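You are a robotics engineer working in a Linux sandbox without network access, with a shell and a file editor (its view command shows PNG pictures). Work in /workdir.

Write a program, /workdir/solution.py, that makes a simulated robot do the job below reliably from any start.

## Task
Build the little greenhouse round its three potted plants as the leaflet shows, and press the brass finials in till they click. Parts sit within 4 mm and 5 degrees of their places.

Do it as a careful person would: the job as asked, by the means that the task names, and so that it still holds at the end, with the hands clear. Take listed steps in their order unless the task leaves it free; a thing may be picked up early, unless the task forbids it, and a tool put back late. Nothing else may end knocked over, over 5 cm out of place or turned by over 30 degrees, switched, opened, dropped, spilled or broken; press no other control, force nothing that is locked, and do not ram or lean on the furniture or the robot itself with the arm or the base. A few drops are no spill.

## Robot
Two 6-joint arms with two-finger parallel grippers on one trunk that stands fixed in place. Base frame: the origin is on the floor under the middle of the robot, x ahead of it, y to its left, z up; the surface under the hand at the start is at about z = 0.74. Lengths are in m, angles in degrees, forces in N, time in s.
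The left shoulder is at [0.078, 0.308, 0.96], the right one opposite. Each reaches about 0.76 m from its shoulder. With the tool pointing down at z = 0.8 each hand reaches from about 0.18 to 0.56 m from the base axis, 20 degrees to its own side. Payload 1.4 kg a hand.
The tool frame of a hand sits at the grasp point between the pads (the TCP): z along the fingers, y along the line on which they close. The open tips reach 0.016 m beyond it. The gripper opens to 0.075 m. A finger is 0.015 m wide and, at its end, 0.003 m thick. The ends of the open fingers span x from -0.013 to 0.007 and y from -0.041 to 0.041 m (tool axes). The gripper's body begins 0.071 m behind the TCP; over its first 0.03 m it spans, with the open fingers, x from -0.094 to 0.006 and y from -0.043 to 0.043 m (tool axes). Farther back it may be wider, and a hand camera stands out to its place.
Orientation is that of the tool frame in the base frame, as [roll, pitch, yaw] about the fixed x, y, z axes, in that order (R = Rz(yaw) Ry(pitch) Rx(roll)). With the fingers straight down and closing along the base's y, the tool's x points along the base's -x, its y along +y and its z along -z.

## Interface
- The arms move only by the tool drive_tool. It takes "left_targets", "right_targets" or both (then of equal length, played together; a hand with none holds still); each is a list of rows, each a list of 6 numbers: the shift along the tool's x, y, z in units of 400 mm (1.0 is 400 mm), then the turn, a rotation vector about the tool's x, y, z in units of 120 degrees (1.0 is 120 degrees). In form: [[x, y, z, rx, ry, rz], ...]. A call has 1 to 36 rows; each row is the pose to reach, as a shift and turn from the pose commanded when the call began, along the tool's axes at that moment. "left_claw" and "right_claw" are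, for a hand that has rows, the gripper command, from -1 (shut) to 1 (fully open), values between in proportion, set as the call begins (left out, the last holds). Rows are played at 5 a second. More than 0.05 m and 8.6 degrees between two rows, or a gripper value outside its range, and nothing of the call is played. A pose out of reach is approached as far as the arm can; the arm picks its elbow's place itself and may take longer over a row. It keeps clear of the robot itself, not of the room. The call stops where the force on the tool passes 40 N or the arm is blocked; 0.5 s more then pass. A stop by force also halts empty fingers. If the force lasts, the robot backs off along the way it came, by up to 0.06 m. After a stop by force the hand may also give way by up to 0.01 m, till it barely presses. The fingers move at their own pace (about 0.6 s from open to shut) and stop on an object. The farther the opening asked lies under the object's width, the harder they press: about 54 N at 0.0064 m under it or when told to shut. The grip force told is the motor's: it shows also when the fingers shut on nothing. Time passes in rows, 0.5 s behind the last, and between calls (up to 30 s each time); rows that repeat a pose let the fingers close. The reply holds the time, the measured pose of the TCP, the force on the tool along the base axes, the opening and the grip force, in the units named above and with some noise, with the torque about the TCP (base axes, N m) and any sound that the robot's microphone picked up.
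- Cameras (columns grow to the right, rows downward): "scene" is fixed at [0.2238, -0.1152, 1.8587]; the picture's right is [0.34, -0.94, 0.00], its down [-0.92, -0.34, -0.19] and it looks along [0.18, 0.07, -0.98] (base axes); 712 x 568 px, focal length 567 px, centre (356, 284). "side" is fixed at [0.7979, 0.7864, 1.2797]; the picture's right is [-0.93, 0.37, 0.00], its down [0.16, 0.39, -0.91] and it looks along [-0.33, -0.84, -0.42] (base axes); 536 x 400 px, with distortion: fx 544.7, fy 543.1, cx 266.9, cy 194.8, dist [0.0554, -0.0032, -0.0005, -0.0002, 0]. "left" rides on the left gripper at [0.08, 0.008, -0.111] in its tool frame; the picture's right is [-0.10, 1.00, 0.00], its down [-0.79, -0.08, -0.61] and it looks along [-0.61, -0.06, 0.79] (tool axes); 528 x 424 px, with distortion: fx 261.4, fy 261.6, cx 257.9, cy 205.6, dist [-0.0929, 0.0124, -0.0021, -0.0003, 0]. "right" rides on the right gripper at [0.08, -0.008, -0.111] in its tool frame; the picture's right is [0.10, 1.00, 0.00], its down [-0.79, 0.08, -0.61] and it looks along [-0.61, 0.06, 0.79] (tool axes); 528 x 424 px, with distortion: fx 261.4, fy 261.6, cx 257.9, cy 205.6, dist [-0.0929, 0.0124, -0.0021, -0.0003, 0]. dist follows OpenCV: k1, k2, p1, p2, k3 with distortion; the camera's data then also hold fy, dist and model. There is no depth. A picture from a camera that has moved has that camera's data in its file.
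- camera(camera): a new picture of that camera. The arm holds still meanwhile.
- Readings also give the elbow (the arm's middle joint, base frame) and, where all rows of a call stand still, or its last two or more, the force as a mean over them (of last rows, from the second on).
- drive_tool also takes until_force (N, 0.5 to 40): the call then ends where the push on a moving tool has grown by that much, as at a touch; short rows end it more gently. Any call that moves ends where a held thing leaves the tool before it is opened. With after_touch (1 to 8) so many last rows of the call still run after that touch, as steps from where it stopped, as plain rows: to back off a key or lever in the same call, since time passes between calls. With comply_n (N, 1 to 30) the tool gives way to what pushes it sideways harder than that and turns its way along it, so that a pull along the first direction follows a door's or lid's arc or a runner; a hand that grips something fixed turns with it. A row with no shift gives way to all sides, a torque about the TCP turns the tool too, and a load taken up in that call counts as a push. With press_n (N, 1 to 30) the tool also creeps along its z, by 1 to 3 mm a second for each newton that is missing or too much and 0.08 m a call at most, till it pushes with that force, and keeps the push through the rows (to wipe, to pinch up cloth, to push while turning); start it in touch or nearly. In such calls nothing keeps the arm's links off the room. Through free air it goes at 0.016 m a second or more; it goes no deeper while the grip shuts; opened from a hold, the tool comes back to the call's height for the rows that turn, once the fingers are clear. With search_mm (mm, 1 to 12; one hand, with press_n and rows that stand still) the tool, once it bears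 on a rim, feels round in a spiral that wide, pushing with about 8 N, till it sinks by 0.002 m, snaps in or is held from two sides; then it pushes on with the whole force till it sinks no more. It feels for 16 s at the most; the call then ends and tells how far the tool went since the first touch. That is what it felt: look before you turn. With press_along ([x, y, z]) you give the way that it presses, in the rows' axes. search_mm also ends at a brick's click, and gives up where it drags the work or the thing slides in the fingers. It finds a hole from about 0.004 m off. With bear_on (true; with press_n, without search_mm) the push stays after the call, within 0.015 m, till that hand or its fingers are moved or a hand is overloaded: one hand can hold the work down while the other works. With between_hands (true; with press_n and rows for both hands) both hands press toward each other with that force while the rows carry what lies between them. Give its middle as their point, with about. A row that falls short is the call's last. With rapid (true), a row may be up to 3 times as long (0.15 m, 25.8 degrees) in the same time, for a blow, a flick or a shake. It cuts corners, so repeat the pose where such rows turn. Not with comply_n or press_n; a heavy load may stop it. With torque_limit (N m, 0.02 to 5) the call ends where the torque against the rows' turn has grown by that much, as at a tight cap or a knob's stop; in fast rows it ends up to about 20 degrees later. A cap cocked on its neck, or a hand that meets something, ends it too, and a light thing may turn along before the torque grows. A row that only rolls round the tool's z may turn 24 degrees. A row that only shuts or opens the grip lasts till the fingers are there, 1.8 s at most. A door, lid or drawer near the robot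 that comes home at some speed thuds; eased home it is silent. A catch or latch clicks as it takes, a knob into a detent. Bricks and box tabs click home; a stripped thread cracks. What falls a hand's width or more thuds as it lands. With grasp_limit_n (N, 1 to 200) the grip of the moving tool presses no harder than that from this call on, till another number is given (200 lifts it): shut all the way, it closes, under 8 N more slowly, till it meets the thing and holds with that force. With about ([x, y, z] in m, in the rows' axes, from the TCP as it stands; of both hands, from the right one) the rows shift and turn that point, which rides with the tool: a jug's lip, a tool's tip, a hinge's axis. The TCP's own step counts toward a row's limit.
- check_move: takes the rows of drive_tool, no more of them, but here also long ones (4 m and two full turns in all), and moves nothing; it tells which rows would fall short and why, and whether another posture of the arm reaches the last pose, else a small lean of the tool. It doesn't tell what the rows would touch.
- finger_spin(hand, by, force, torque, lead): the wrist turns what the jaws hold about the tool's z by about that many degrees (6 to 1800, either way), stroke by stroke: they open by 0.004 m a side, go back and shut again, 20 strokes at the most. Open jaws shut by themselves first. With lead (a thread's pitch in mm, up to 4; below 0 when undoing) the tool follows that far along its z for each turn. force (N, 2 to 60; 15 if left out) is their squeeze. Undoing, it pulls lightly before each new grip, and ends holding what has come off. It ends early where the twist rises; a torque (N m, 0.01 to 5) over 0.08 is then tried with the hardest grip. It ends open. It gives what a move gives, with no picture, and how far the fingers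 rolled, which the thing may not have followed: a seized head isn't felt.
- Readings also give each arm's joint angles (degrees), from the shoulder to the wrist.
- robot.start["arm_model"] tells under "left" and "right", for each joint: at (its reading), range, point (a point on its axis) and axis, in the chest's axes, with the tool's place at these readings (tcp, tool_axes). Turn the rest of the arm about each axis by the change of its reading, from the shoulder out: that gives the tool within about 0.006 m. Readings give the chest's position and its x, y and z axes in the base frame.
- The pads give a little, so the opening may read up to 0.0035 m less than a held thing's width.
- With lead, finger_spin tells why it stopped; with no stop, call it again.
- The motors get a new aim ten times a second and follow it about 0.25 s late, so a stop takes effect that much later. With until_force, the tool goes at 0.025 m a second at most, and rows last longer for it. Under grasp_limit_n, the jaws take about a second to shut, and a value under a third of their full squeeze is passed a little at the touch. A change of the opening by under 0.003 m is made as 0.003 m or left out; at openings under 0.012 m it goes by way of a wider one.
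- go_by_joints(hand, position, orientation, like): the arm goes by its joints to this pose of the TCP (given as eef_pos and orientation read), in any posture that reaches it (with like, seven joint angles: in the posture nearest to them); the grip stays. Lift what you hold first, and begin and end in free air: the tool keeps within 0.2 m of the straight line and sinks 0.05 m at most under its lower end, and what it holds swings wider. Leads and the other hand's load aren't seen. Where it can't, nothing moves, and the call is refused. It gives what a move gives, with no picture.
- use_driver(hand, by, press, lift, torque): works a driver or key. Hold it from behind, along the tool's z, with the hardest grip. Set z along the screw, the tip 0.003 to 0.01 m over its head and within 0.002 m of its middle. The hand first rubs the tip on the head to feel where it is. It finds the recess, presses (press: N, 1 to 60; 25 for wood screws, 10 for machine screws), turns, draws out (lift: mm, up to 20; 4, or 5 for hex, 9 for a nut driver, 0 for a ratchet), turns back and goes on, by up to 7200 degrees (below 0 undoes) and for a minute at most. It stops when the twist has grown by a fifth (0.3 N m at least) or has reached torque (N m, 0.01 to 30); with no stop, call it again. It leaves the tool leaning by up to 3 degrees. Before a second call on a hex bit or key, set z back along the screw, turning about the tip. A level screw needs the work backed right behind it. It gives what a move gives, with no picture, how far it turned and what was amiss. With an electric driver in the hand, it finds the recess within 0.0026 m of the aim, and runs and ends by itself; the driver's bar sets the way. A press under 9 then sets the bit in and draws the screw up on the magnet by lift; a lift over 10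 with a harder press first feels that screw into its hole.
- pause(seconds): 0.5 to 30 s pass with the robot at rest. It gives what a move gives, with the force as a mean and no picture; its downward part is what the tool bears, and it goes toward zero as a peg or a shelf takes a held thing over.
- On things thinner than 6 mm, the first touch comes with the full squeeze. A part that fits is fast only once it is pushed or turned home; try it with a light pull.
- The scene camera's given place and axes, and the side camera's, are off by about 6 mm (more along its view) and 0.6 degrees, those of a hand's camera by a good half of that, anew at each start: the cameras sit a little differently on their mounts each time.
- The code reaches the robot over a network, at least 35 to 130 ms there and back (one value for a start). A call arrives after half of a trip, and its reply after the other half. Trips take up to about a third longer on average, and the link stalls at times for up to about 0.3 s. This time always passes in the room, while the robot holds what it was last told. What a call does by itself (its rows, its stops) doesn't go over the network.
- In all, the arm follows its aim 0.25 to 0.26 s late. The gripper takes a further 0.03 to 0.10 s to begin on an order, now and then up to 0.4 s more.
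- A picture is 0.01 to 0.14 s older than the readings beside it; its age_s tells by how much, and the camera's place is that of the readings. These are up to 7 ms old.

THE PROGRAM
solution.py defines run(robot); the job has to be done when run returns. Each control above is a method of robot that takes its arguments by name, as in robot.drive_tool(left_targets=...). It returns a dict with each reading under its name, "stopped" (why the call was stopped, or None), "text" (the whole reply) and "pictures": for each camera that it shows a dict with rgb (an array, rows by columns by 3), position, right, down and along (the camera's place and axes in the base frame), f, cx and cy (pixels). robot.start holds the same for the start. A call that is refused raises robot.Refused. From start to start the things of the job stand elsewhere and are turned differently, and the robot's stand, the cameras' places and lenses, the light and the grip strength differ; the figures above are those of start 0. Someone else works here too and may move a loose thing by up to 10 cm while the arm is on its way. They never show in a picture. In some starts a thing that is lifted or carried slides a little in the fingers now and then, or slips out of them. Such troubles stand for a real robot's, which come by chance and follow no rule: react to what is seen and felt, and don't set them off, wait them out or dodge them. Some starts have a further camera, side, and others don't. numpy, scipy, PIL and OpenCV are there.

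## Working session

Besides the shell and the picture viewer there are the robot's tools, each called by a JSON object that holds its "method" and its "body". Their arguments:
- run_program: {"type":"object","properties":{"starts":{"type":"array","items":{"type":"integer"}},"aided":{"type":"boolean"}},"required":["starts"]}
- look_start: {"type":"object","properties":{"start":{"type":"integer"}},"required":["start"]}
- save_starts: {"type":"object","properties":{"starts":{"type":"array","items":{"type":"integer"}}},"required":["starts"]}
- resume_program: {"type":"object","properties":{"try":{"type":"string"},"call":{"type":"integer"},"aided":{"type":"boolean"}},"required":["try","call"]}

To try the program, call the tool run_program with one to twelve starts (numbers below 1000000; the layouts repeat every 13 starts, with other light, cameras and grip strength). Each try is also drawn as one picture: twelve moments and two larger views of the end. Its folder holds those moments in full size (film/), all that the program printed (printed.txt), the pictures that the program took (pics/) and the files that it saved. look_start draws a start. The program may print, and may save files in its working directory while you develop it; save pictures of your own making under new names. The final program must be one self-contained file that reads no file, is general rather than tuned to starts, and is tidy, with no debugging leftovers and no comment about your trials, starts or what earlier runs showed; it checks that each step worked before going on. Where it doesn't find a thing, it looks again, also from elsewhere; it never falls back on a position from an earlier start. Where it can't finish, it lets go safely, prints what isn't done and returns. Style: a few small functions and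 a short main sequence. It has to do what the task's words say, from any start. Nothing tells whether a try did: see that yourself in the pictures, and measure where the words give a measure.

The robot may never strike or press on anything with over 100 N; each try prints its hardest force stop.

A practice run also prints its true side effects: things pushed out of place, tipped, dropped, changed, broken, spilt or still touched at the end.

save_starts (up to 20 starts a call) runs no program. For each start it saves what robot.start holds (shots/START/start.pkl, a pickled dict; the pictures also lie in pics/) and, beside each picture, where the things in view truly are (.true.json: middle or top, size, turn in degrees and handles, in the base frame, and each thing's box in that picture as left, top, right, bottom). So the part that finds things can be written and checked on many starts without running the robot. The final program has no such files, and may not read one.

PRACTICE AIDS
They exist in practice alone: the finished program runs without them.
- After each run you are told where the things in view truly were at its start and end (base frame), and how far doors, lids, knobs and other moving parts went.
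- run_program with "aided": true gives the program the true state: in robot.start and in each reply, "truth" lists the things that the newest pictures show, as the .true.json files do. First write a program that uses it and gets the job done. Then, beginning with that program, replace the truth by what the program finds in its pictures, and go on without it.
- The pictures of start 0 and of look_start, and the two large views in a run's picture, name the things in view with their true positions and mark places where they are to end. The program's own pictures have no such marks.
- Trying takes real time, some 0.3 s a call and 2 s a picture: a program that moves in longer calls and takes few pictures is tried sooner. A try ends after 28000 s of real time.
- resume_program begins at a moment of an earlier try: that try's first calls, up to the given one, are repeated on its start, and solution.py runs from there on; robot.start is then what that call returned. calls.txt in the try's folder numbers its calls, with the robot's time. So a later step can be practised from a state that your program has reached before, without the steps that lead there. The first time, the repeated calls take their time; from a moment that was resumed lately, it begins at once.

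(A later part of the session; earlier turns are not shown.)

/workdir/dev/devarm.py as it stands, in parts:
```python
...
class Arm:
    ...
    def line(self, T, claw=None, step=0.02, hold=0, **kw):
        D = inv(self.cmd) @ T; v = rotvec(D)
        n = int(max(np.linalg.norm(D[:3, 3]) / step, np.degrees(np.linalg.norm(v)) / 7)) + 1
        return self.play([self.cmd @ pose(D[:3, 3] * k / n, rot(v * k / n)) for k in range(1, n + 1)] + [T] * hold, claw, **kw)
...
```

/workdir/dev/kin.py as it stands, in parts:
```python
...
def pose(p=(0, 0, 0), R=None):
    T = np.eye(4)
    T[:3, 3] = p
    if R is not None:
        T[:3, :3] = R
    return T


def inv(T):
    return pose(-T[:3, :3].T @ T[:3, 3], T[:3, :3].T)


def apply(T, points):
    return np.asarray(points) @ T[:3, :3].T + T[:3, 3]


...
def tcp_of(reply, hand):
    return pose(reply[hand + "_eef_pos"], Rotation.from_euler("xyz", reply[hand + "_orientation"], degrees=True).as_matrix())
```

{"method": "run_program", "body": {"starts": [1]}}

```text
start 1: the program ran to its end; ended at 149 s after 107 calls; force stops 0; side effects: none; picture: runs/003_start1/film.png
truly, at the start (base frame, m): small aloe pot middle [0.343, -0.107, 0.778], turned -30.0 degrees; small moss pot middle [0.261, 0.081, 0.778], turned -154.0 degrees; small houseleek pot middle [0.302, -0.008, 0.778], turned 85.0 degrees; corner post middle [0.56, 0.35, 0.816], turned -90.0 degrees; corner post middle [0.5, 0.35, 0.816], turned -90.0 degrees; corner post middle [0.44, 0.35, 0.816], turned -90.0 degrees; corner post middle [0.38, 0.35, 0.816], turned -90.0 degrees; wide pane middle [0.57, 0.21, 0.798], turned -90.0 degrees; narrow pane middle [0.466, 0.21, 0.798], turned -90.0 degrees; wide pane middle [0.518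, 0.21, 0.798], turned -90.0 degrees; narrow pane middle [0.414, 0.21, 0.798], turned -90.0 degrees; eaves frame middle [0.525, -0.27, 0.755], turned -90.0 degrees; ridge bar middle [0.347, -0.375, 0.758], turned 0.0 degrees; gable middle [0.355, 0.21, 0.776], turned -90.0 degrees; roof pane middle [0.395, -0.24, 0.758], turned -90.0 degrees; gable middle [0.295, 0.21, 0.776], turned -90.0 degrees
truly, at the end (base frame, m): small aloe pot middle [0.343, -0.107, 0.778], turned -30.0 degrees; small moss pot middle [0.261, 0.081, 0.778], turned -154.0 degrees; small houseleek pot middle [0.302, -0.008, 0.778], turned 85.0 degrees; corner post middle [0.56, 0.35, 0.816], turned -90.0 degrees; corner post middle [0.5, 0.35, 0.816], turned -90.0 degrees; corner post middle [0.44, 0.35, 0.816], turned -90.0 degrees; corner post middle [0.38, 0.35, 0.816], turned -90.0 degrees; wide pane middle [0.57, 0.21, 0.798], turned -90.0 degrees; narrow pane middle [0.466, 0.21, 0.798], turned -90.0 degrees; wide pane middle [0.518, 0.21, 0.798], turned -90.0 degrees; narrow pane middle [0.414, 0.21, 0.798], turned -90.0 degrees; eaves frame middle [0.525, -0.27, 0.755], turned -90.0 degrees; ridge bar middle [0.347, -0.375, 0.758], turned 0.0 degrees; gable middle [0.355, 0.21, 0.776], turned -90.0 degrees; roof pane middle [0.395, -0.24, 0.758], turned -90.0 degrees; gable middle [0.295, 0.21, 0.776], turned -90.0 degrees
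.6] []
leaf [-3.9  0.2  8.5] [-0.11 -1.   -0.03  0.99  0.6   0.39] [-5.5 -1.6 -2. ] []
leaf2 [ -6.6  -4.8 -25. ] [-0.1   2.26 -0.49  2.13 -0.37  0.47] [ 6.5  2.9 -0.4] []
time: 72.6
left_eef_pos: [0.2725, 0.4467, 0.9654]
left_orientation: [-179.9, -1.1, -179.1]
left_force: [0.2, -0.4, -0.8]
left_torque: [-0.01, 0.0, -0.02]
left_opening: 0.075
left_grasp_force: 0.1
left_joint angles: [-29.7, 6.2, 0.0, 101.6, 73.2, 90.4, -28.8]
left_elbow: [0.1019, 0.3239, 1.2221]
right_eef_pos: [0.6334, -0.0848, 0.895]
right_orientation: [-180.0, 41.1, -160.8]
right_force: [6.5, 2.9, -0.4]
right_torque: [0.01, 0.04, -0.08]
right_opening: 0.075
right_grasp_force: 0.0
right_joint angles: [20.8, 54.7, 0.0, 50.8, 33.4, 91.0, 1.1]
right_elbow: [0.2801, -0.217, 1.1131]
right joints allow a turn about the tool's z of: [120.0, -120.0]
chest position: [0.0001, -0.0001, 0.9599]
chest axes: [[1.0, 0.0, 0.0], [0.0, 1.0, 0.0], [0.0, 0.0, 1.0]]
dict_keys(['stopped', 'text', 'time', 'left_eef_pos', 'left_orientation', 'left_force', 'left_torque', 'left_opening', 'left_grasp_force', 'left_joint angles', 'left_elbow', 'right_eef_pos', 'right_orientation', 'right_force', 'right_torque', 'right_opening', 'right_grasp_force', 'right_joint angles', 'right_elbow', "right joints allow a turn about the tool's z of", 'chest position', 'chest axes', 'pictures'])
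stand [14.7  1.3 18.3] [ 0.21 -3.02 -2.06  1.81 -0.92  0.95] [-1.6 -0.5 13. ] []
post_top [-3.1  0.9  4.4] [ 0.5  -1.55  1.33 -0.39 -0.83  0.83] [-3.3  0.2  0. ] []
post_side [-2.9  0.   5.1] [-0.19 -0.95 -0.8   2.28  0.65 -0.71] [ 0.6 -0.8  1.5] []
post_side2 [ 1.2 -0.3 11.6] [-0.45 -1.36 -0.54  0.91  0.82 -0.79] [-0.1 -0.5  0.5] []
gable [-2.5  0.1  6.9] [ 0.12 -0.95 -0.64  1.98 -0.6   0.82] [0.8 0.6 1. ] []
gable2 [-3.7  0.9  3.1] [ 0.41 -0.56 -0.54  2.1  -0.88  0.55] [0.9 0.  0. ] []
gable3 [ 1.  -0.1  9.6] [-0.34 -0.95 -1.04  1.7   0.76 -0.66] [ 1.6 -1.5  0.7] []
gable4 [-2.5 -1.2  5.5] [ 0.07 -1.02 -0.44  1.49 -0.85 -0.85] [0.9 0.  0.8] []
pane [-0.2  1.2 10.7] [-0.31 -1.01 -1.11  1.73  0.8   0.59] [ 0.4 -0.4  1.1] []
pane2 [-0.8  0.3 11.8] [-0.09 -1.02 -1.02  1.57  0.46 -0.68] [ 1.  -0.3  1.1] []
pane3 [-4.4  1.  -9.3] [ 0.29  1.78 -0.86  1.37 -0.89 -0.91] [ 4.3 -1.2  1.1] []
fin [-2.7  0.7  4.5] [-0.29 -0.32 -0.18  1.11  0.57  0.76] [2.1 0.5 0.4] []
[('move', 0.6), ('move', 0.4), ('pic', 0.63), ('move', 0.34), ('move', 0.38), ('move', 0.68), ('pic', 0.58), ('move', 0.48), ('move', 0.4), ('move', 0.56), ('pic', 0.73), ('move', 0.55)]
```

```bash
cd /workdir; ls runs/*; 
```

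```text
runs/002_start10:
pics

runs/003_start1:
calls.txt
film
film.png
log.pkl
pics
printed.txt
solution.py
```

```bash
cd /workdir; cat > dev/view.py <<'E'
import pickle,cv2,numpy as np,sys
def pics(run):
    L=pickle.load(open(f'/workdir/runs/{run}/log.pkl','rb'))
    return {l['name']:l for l in L if l['kind']=='pic'}
def bgr(l): return cv2.cvtColor(np.ascontiguousarray(l['pictures'][l['cam']]['rgb']),cv2.COLOR_RGB2BGR)
def sheet(ims,out,cols=2,s=1.5,crop=None):
    o=[]
    for n,im in ims:
        if crop: im=im[crop[1]:crop[3],crop[0]:crop[2]]
        im=cv2.resize(im,None,fx=s,fy=s,interpolation=cv2.INTER_CUBIC); cv2.putText(im,str(n),(5,20),0,0.6,(0,255,255),2); o.append(im)
    h=max(i.shape[0] for i in o);w=max(i.shape[1] for i in o)
    o=[cv2.copyMakeBorder(i,0,h-i.shape[0],0,w-i.shape[1],0) for i in o]
    while len(o)%cols:o.append(o[0]*0)
    cv2.imwrite(out,np.vstack([np.hstack(o[i:i+cols]) for i in range(0,len(o),cols)]))
E
python3 - <<'E'
import sys; sys.path.insert(0,'/workdir/dev')
from view import *
P=pics('003_start1')
sheet([(n,bgr(P[n])) for n in ['base_top','base_near','eaves_top','eaves_near','eaves_side','roof']],'/workdir/v/a.png',crop=(0,0,528,300))
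sheet([(n,bgr(P[n])) for n in ['roof2','ridge','ridge2','ridge3','pot','leaf2']],'/workdir/v/b.png',crop=(0,0,528,300))
sheet([(n,bgr(P[n])) for n in ['stand','post_top','post_side','post_side2','gable','gable2']],'/workdir/v/c.png',crop=(0,0,528,300))
sheet([(n,bgr(P[n])) for n in ['gable3','gable4','pane','pane2','pane3','fin']],'/workdir/v/d.png',crop=(0,0,528,300))
E
head -c 1500 runs/003_start1/printed.txt; head -5 runs/003_start1/calls.txt | cut -c1-300
```

```text
base_top [ 0.3 -4.6  1. ] [-0.47  0.05 -0.23  0.69 -0.24  0.47] [2.2 0.4 0.5] []
base_near [ 0.7  5.7 16.7] [ 0.35 -1.74 -0.93  1.37  0.54  0.65] [-0.5 -0.9  1.8] []
base_obl [-2.3  0.1  5.9] [ 0.3  -0.27 -0.91  1.74 -0.59  0.55] [1.5 2.  1.2] []
eaves_top [ 3.5  0.9 14.3] [ 0.05 -0.83 -2.01  1.76  0.18 -0.47] [ 0.  -0.2  1. ] []
eaves_near [ 0.8  4.7 11. ] [ 0.32 -1.08 -0.57  1.25  0.5   0.92] [ 0.4 -0.5  1.8] []
eaves_side [-0.9  4.   9.2] [ 0.3  -1.07 -0.86  2.22  0.5   0.8 ] [0.2 0.4 1.7] []
roof [-0.9  0.4  7.7] [-0.01 -0.89 -0.51  1.6   0.4  -0.71] [ 1.2 -0.1  0.1] []
roof2 [ 0.6 -0.4 11.8] [ 0.14 -1.55 -0.2   1.1  -0.55  0.69] [0.2 1.3 1.4] []
ridge [-1.2  2.   6.5] [ 0.01 -0.79 -0.56  1.75  0.6  -0.79] [-0.1  0.1  1.1] []
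ridge2 [-2.2 -0.8  6.9] [ 0.05 -1.29 -0.15  1.47 -0.68  0.24] [0.  0.2 0.3] []
ridge3 [-2.2  1.   6.6] [-0.48 -1.   -0.84  2.47  0.95 -0.74] [-0.6 -1.3  1.2] []
pot [ 0.3 -1.   9.8] [ 0.01 -1.08 -0.89  1.87 -0.5   0.61] [-0.4  0.7  1.6] []
leaf [-3.9  0.2  8.5] [-0.11 -1.   -0.03  0.99  0.6   0.39] [-5.5 -1.6 -2. ] []
leaf2 [ -6.6  -4.8 -25. ] [-0.1   2.26 -0.49  2.13 -0.37  0.47] [ 6.5  2.9 -0.4] []
time: 72.6
left_eef_pos: [0.2725, 0.4467, 0.9654]
left_orientation: [-179.9, -1.1, -179.1]
left_force: [0.2, -0.4, -0.8]
left_torque: [-0.01, 0.0, -0.02]
left_opening: 0.075
left_grasp_force: 0.1
left_joint angles: [-29.7, 6.2, 0.0, 101.6, 73.2, 90.4, -28.8]
left_elbow: [0.1019, 0.3239, 1.2221]
right_eef_pos: [0.6334, -0.0848, 0.895]
right_orientation: [1 2.2 s drive_tool
2 3.6 s drive_tool
3 3.6 s camera
4 4.6 s drive_tool
5 5.8 s drive_tool
```

View /workdir/v/a.png

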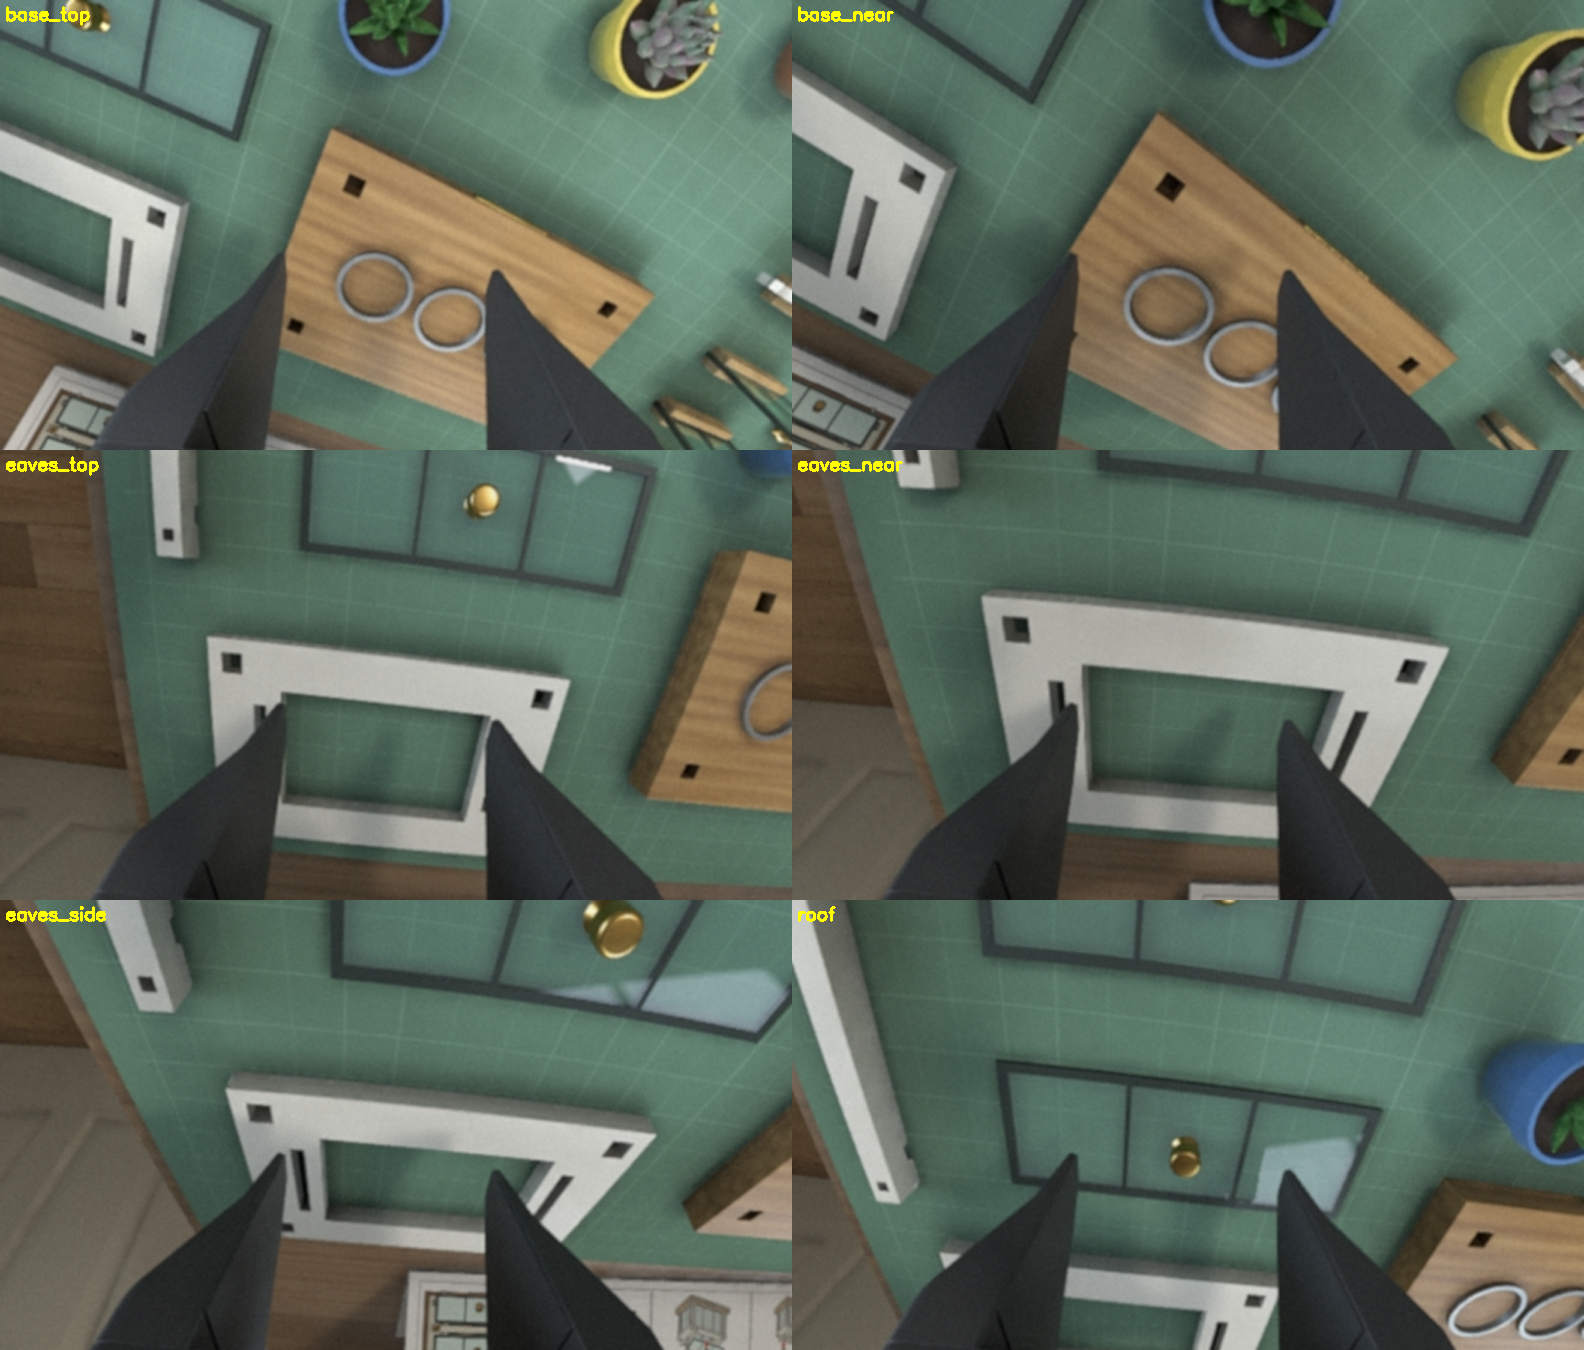

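View /workdir/v/b.png

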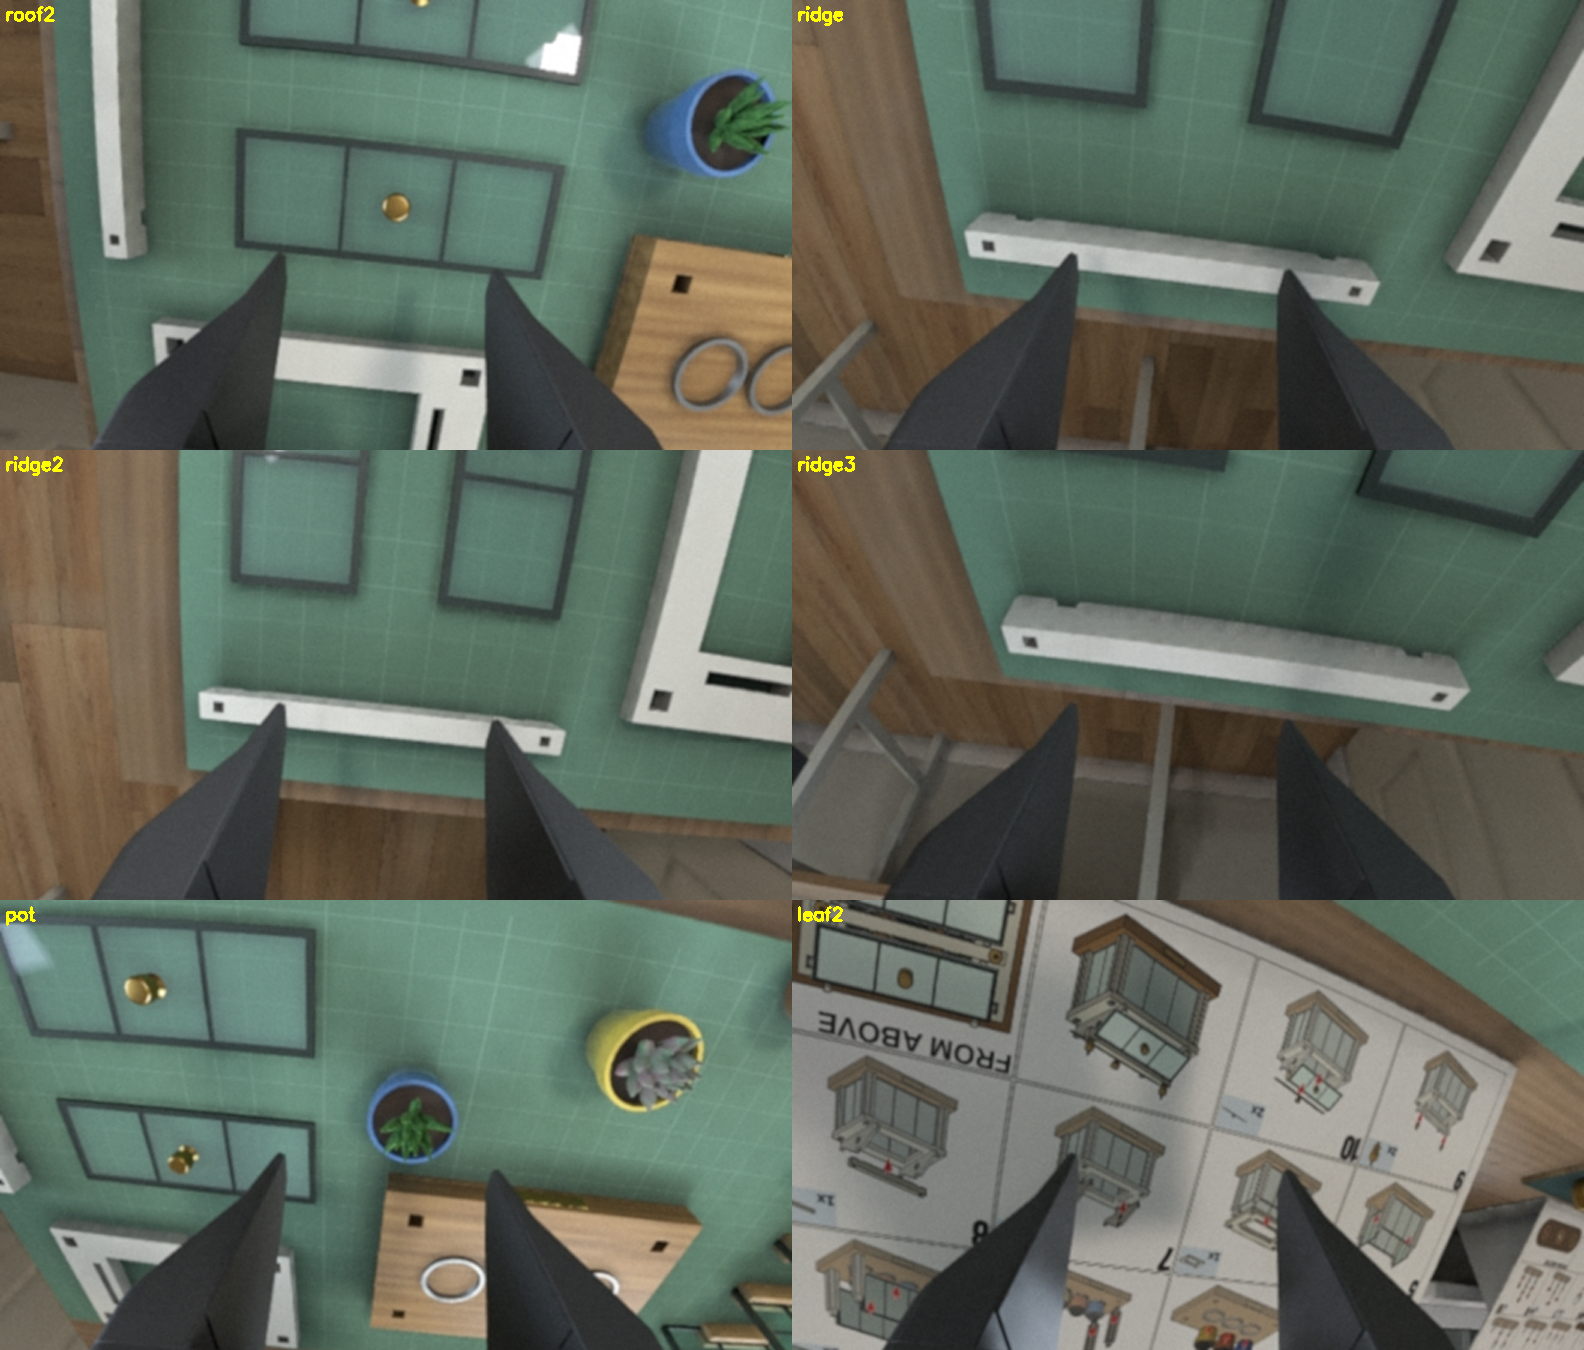

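View /workdir/v/c.png

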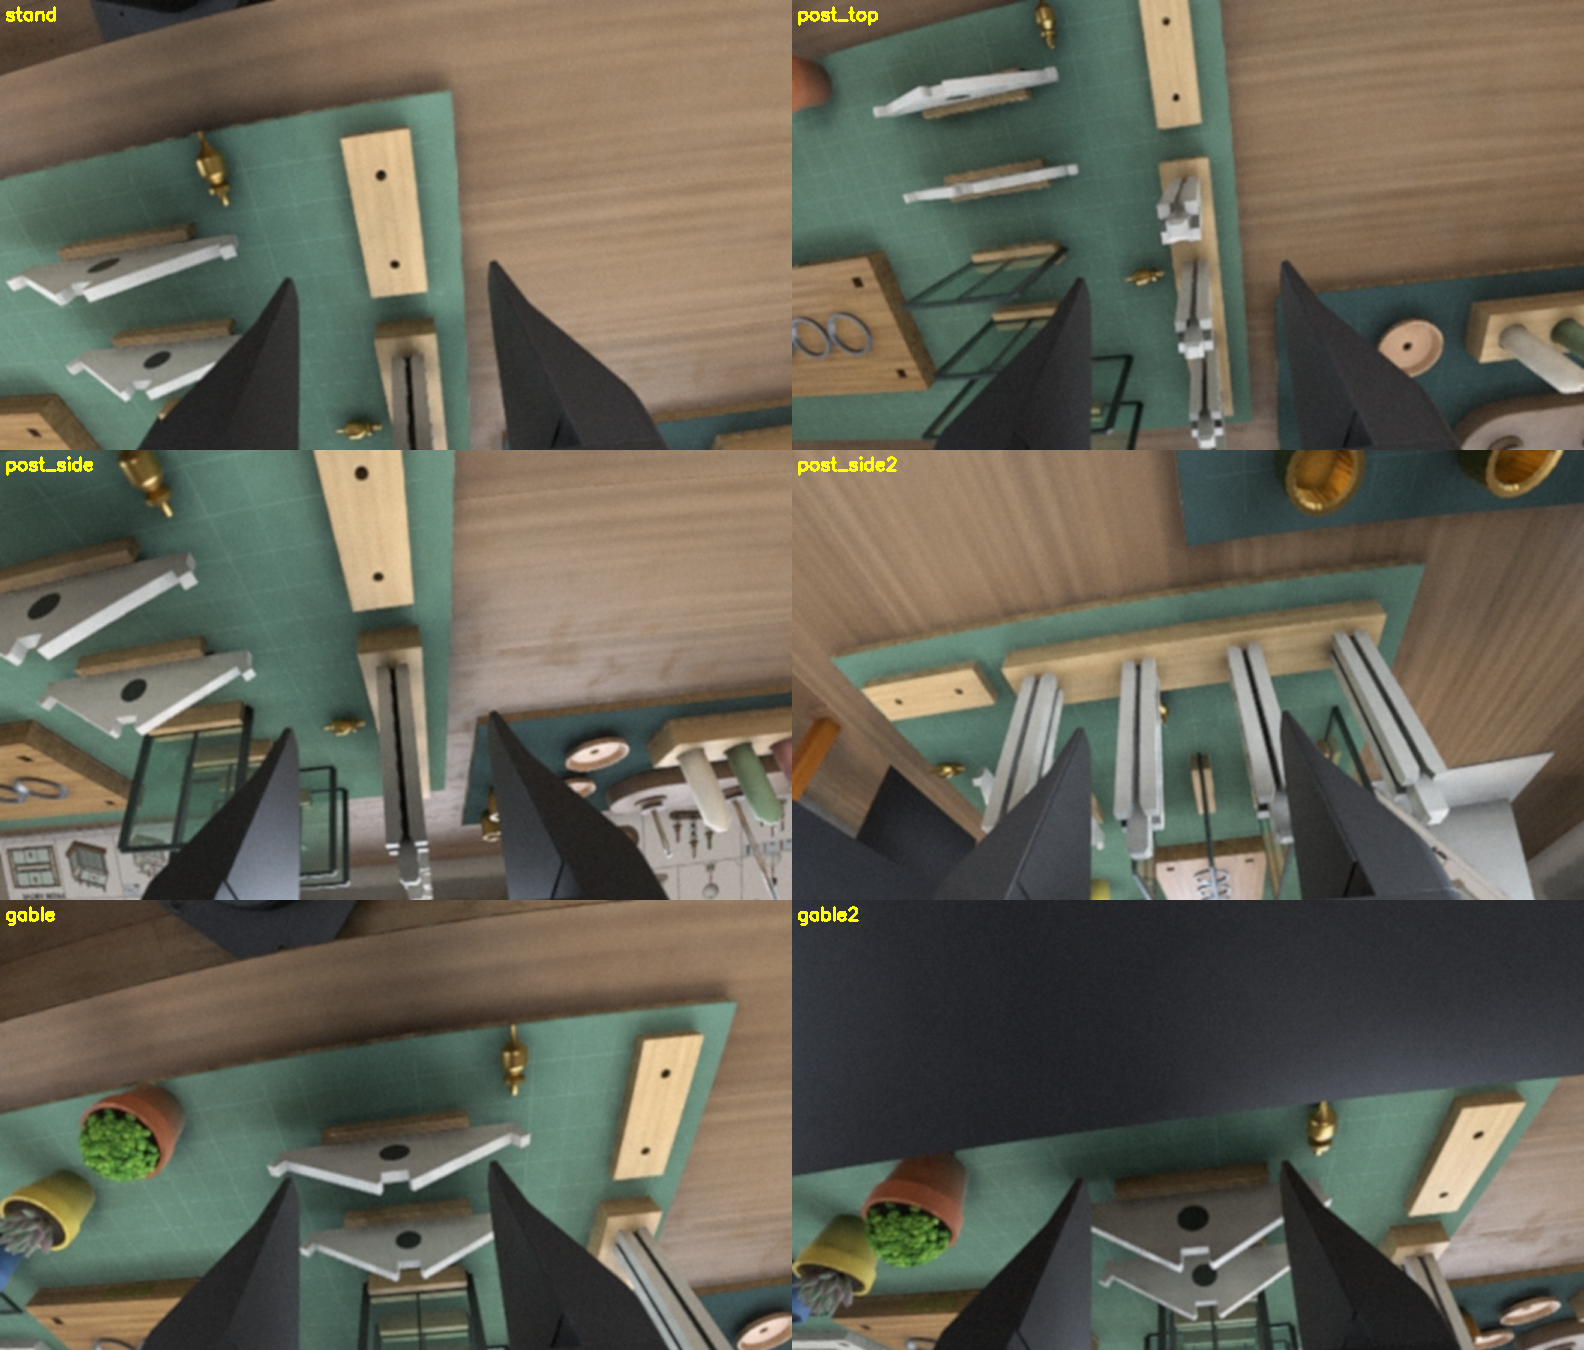

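View /workdir/v/d.png

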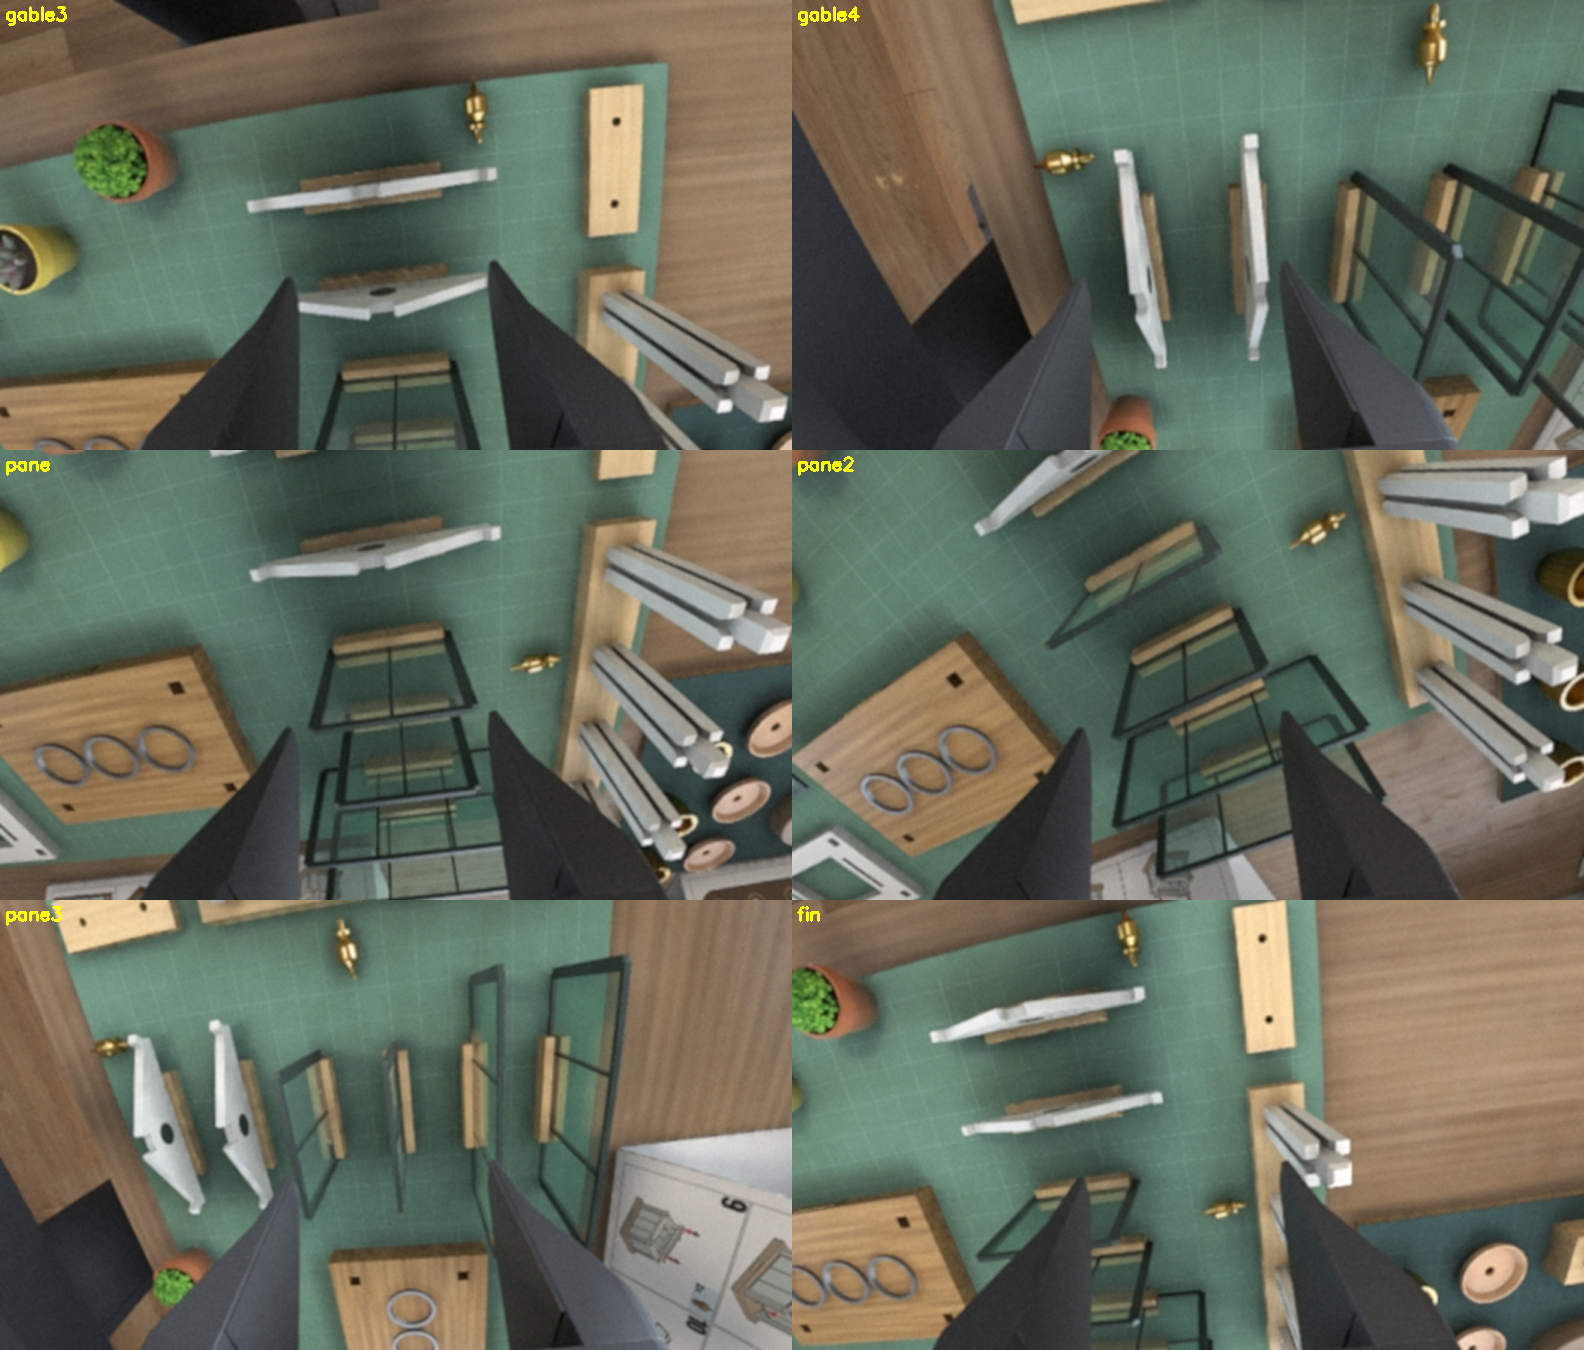

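```bash
cd /workdir; python3 - <<'E'
import sys; sys.path.insert(0,'/workdir/dev')
from view import *
from kin import *
P=pics('003_start1')
l=P['scene'];p=l['pictures']['scene'];im=bgr(l)
R=np.c_[p['right'],p['down'],p['along']]
def ortho(z,x0,x1,y0,y1,s):
    ys=np.arange(y1,y0,-s);xs=np.arange(x1,x0,-s)
    Y,X=np.meshgrid(ys,xs)
    c=(np.stack([X,Y,X*0+z],-1)-p['position'])@R
    o=cv2.remap(im,(c[...,0]/c[...,2]*p['f']+p['cx']).astype('f4'),(c[...,1]/c[...,2]*p['f']+p['cy']).astype('f4'),cv2.INTER_CUBIC)
    for x in np.arange(np.ceil(x0*20)/20,x1,0.05):
        v=int(round((x1-x)/s));cv2.line(o,(0,v),(12,v),(0,0,255));cv2.putText(o,f'{x:.2f}',(14,v+4),0,0.4,(0,0,255))
        for y in np.arange(np.ceil(y0*20)/20,y1,0.05):
            u=int(round((y1-y)/s));cv2.circle(o,(u,v),1,(0,0,255),-1);cv2.putText(o,f'{y:.2f}',(u-15,12),0,0.4,(0,0,255))
    return o
cv2.imwrite('v/a.png',ortho(0.749,0.18,0.7,-0.48,0.45,0.0006))
E
```

```text
(no output)
```

View /workdir/v/a.png

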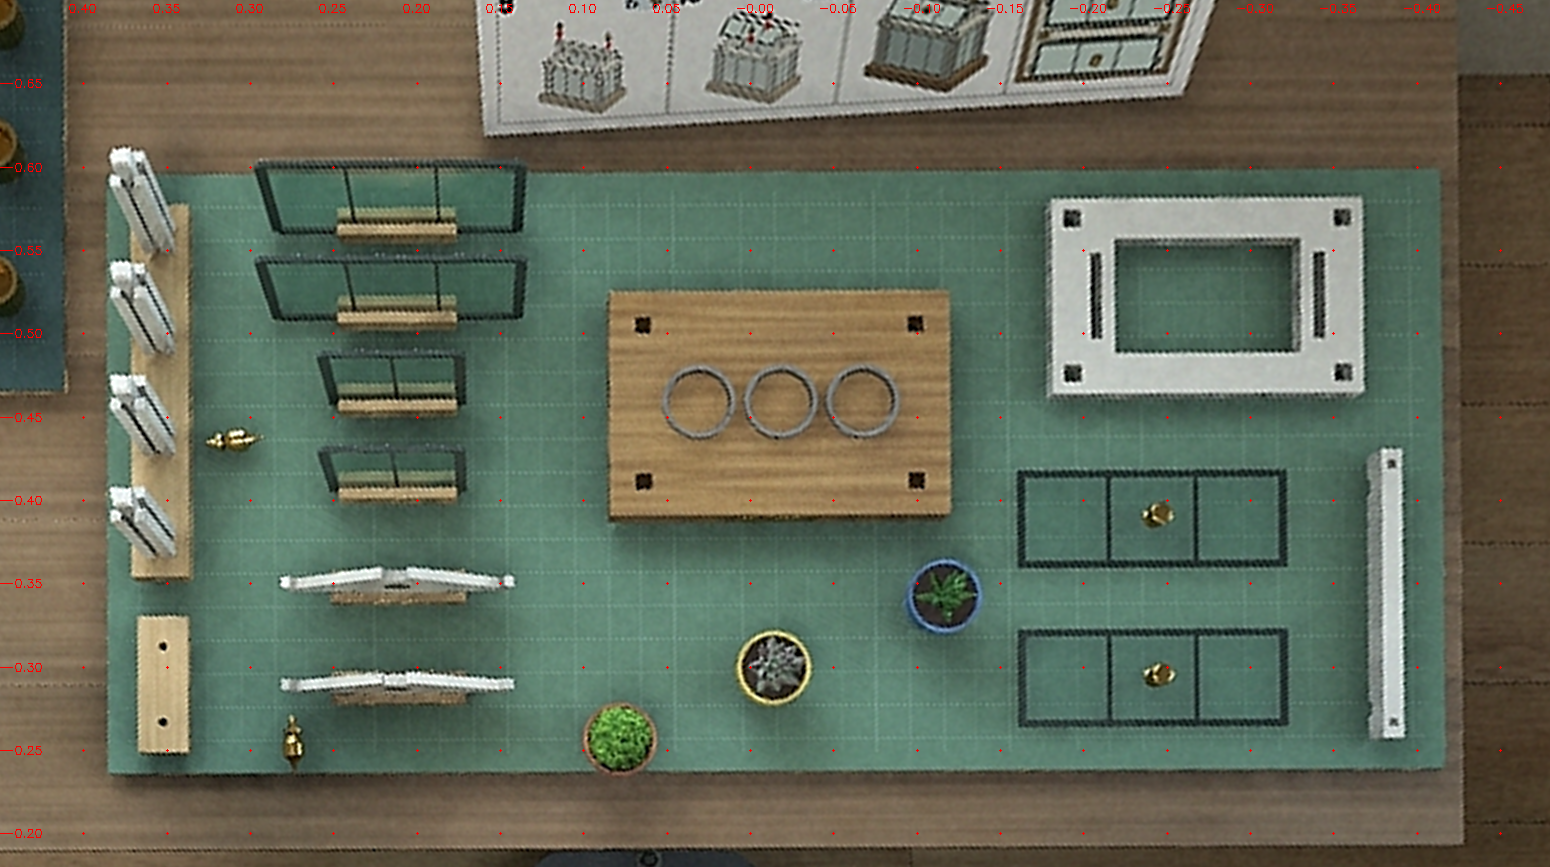

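```bash
cd /workdir; python3 - <<'E'
import sys; sys.path.insert(0,'/workdir/dev')
from view import *
from kin import *
np.set_printoptions(precision=1,suppress=True,linewidth=200)
ims=[]
for s in range(13):
    d=pickle.load(open(f'/workdir/shots/{s}/start.pkl','rb'))
    h='left';p=d['pictures'][h];T=tcp_of(d,h)
    C=inv(T)@pose(p['position'],np.c_[p['right'],p['down'],p['along']])
    tips=apply(inv(C),[[0,-0.0375,0.016],[0,0.0375,0.016]]);uv=tips[:,:2]/tips[:,2:]*p['f']+[p['cx'],p['cy']]
    print(s,C[:3,3]*1000,uv.ravel())
    im=cv2.cvtColor(p['rgb'],cv2.COLOR_RGB2BGR)[150:200]
    im=np.hstack([im[:,170:215],im[:,305:350]]);im=cv2.resize(im,None,fx=4,fy=4,interpolation=cv2.INTER_CUBIC)
    for k in range(0,360,40): cv2.line(im,(k,0),(k,200),(0,0,255));cv2.line(im,(0,k),(360,k),(0,0,255))
    ims.append((s,im))
sheet(ims[:12],'v/a.png',4,1)
E
```

```text
0 [  81.5    8.1 -110.9] [193.9 188.7 323.6 177.9]
1 [  79.5    8.1 -110.8] [193.  185.1 323.8 174.2]
2 [  81.5    7.8 -110.9] [194.6 188.4 324.3 177.6]
3 [  81.     8.3 -111. ] [193.6 188.  323.5 177.3]
4 [  81.1    7.5 -110.9] [194.2 187.9 324.2 177.2]
5 [  79.7    7.1 -111. ] [195.1 185.6 325.8 174.6]
6 [  81.2    7.2 -110.5] [194.8 188.6 324.9 177.8]
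7 [  79.8    6.8 -110.5] [194.9 186.2 325.8 175.3]
8 [  79.9    8.7 -110.5] [192.3 186.7 323.  175.7]
9 [  81.     7.6 -110.8] [194.2 187.8 324.2 177.2]
10 [  79.7    8.9 -110.6] [191.6 186.8 322.4 176.1]
11 [  80.4    8.5 -110.8] [192.3 186.8 322.6 175.9]
12 [  79.1    8.2 -110.9] [192.6 185.2 323.5 174.4]
```

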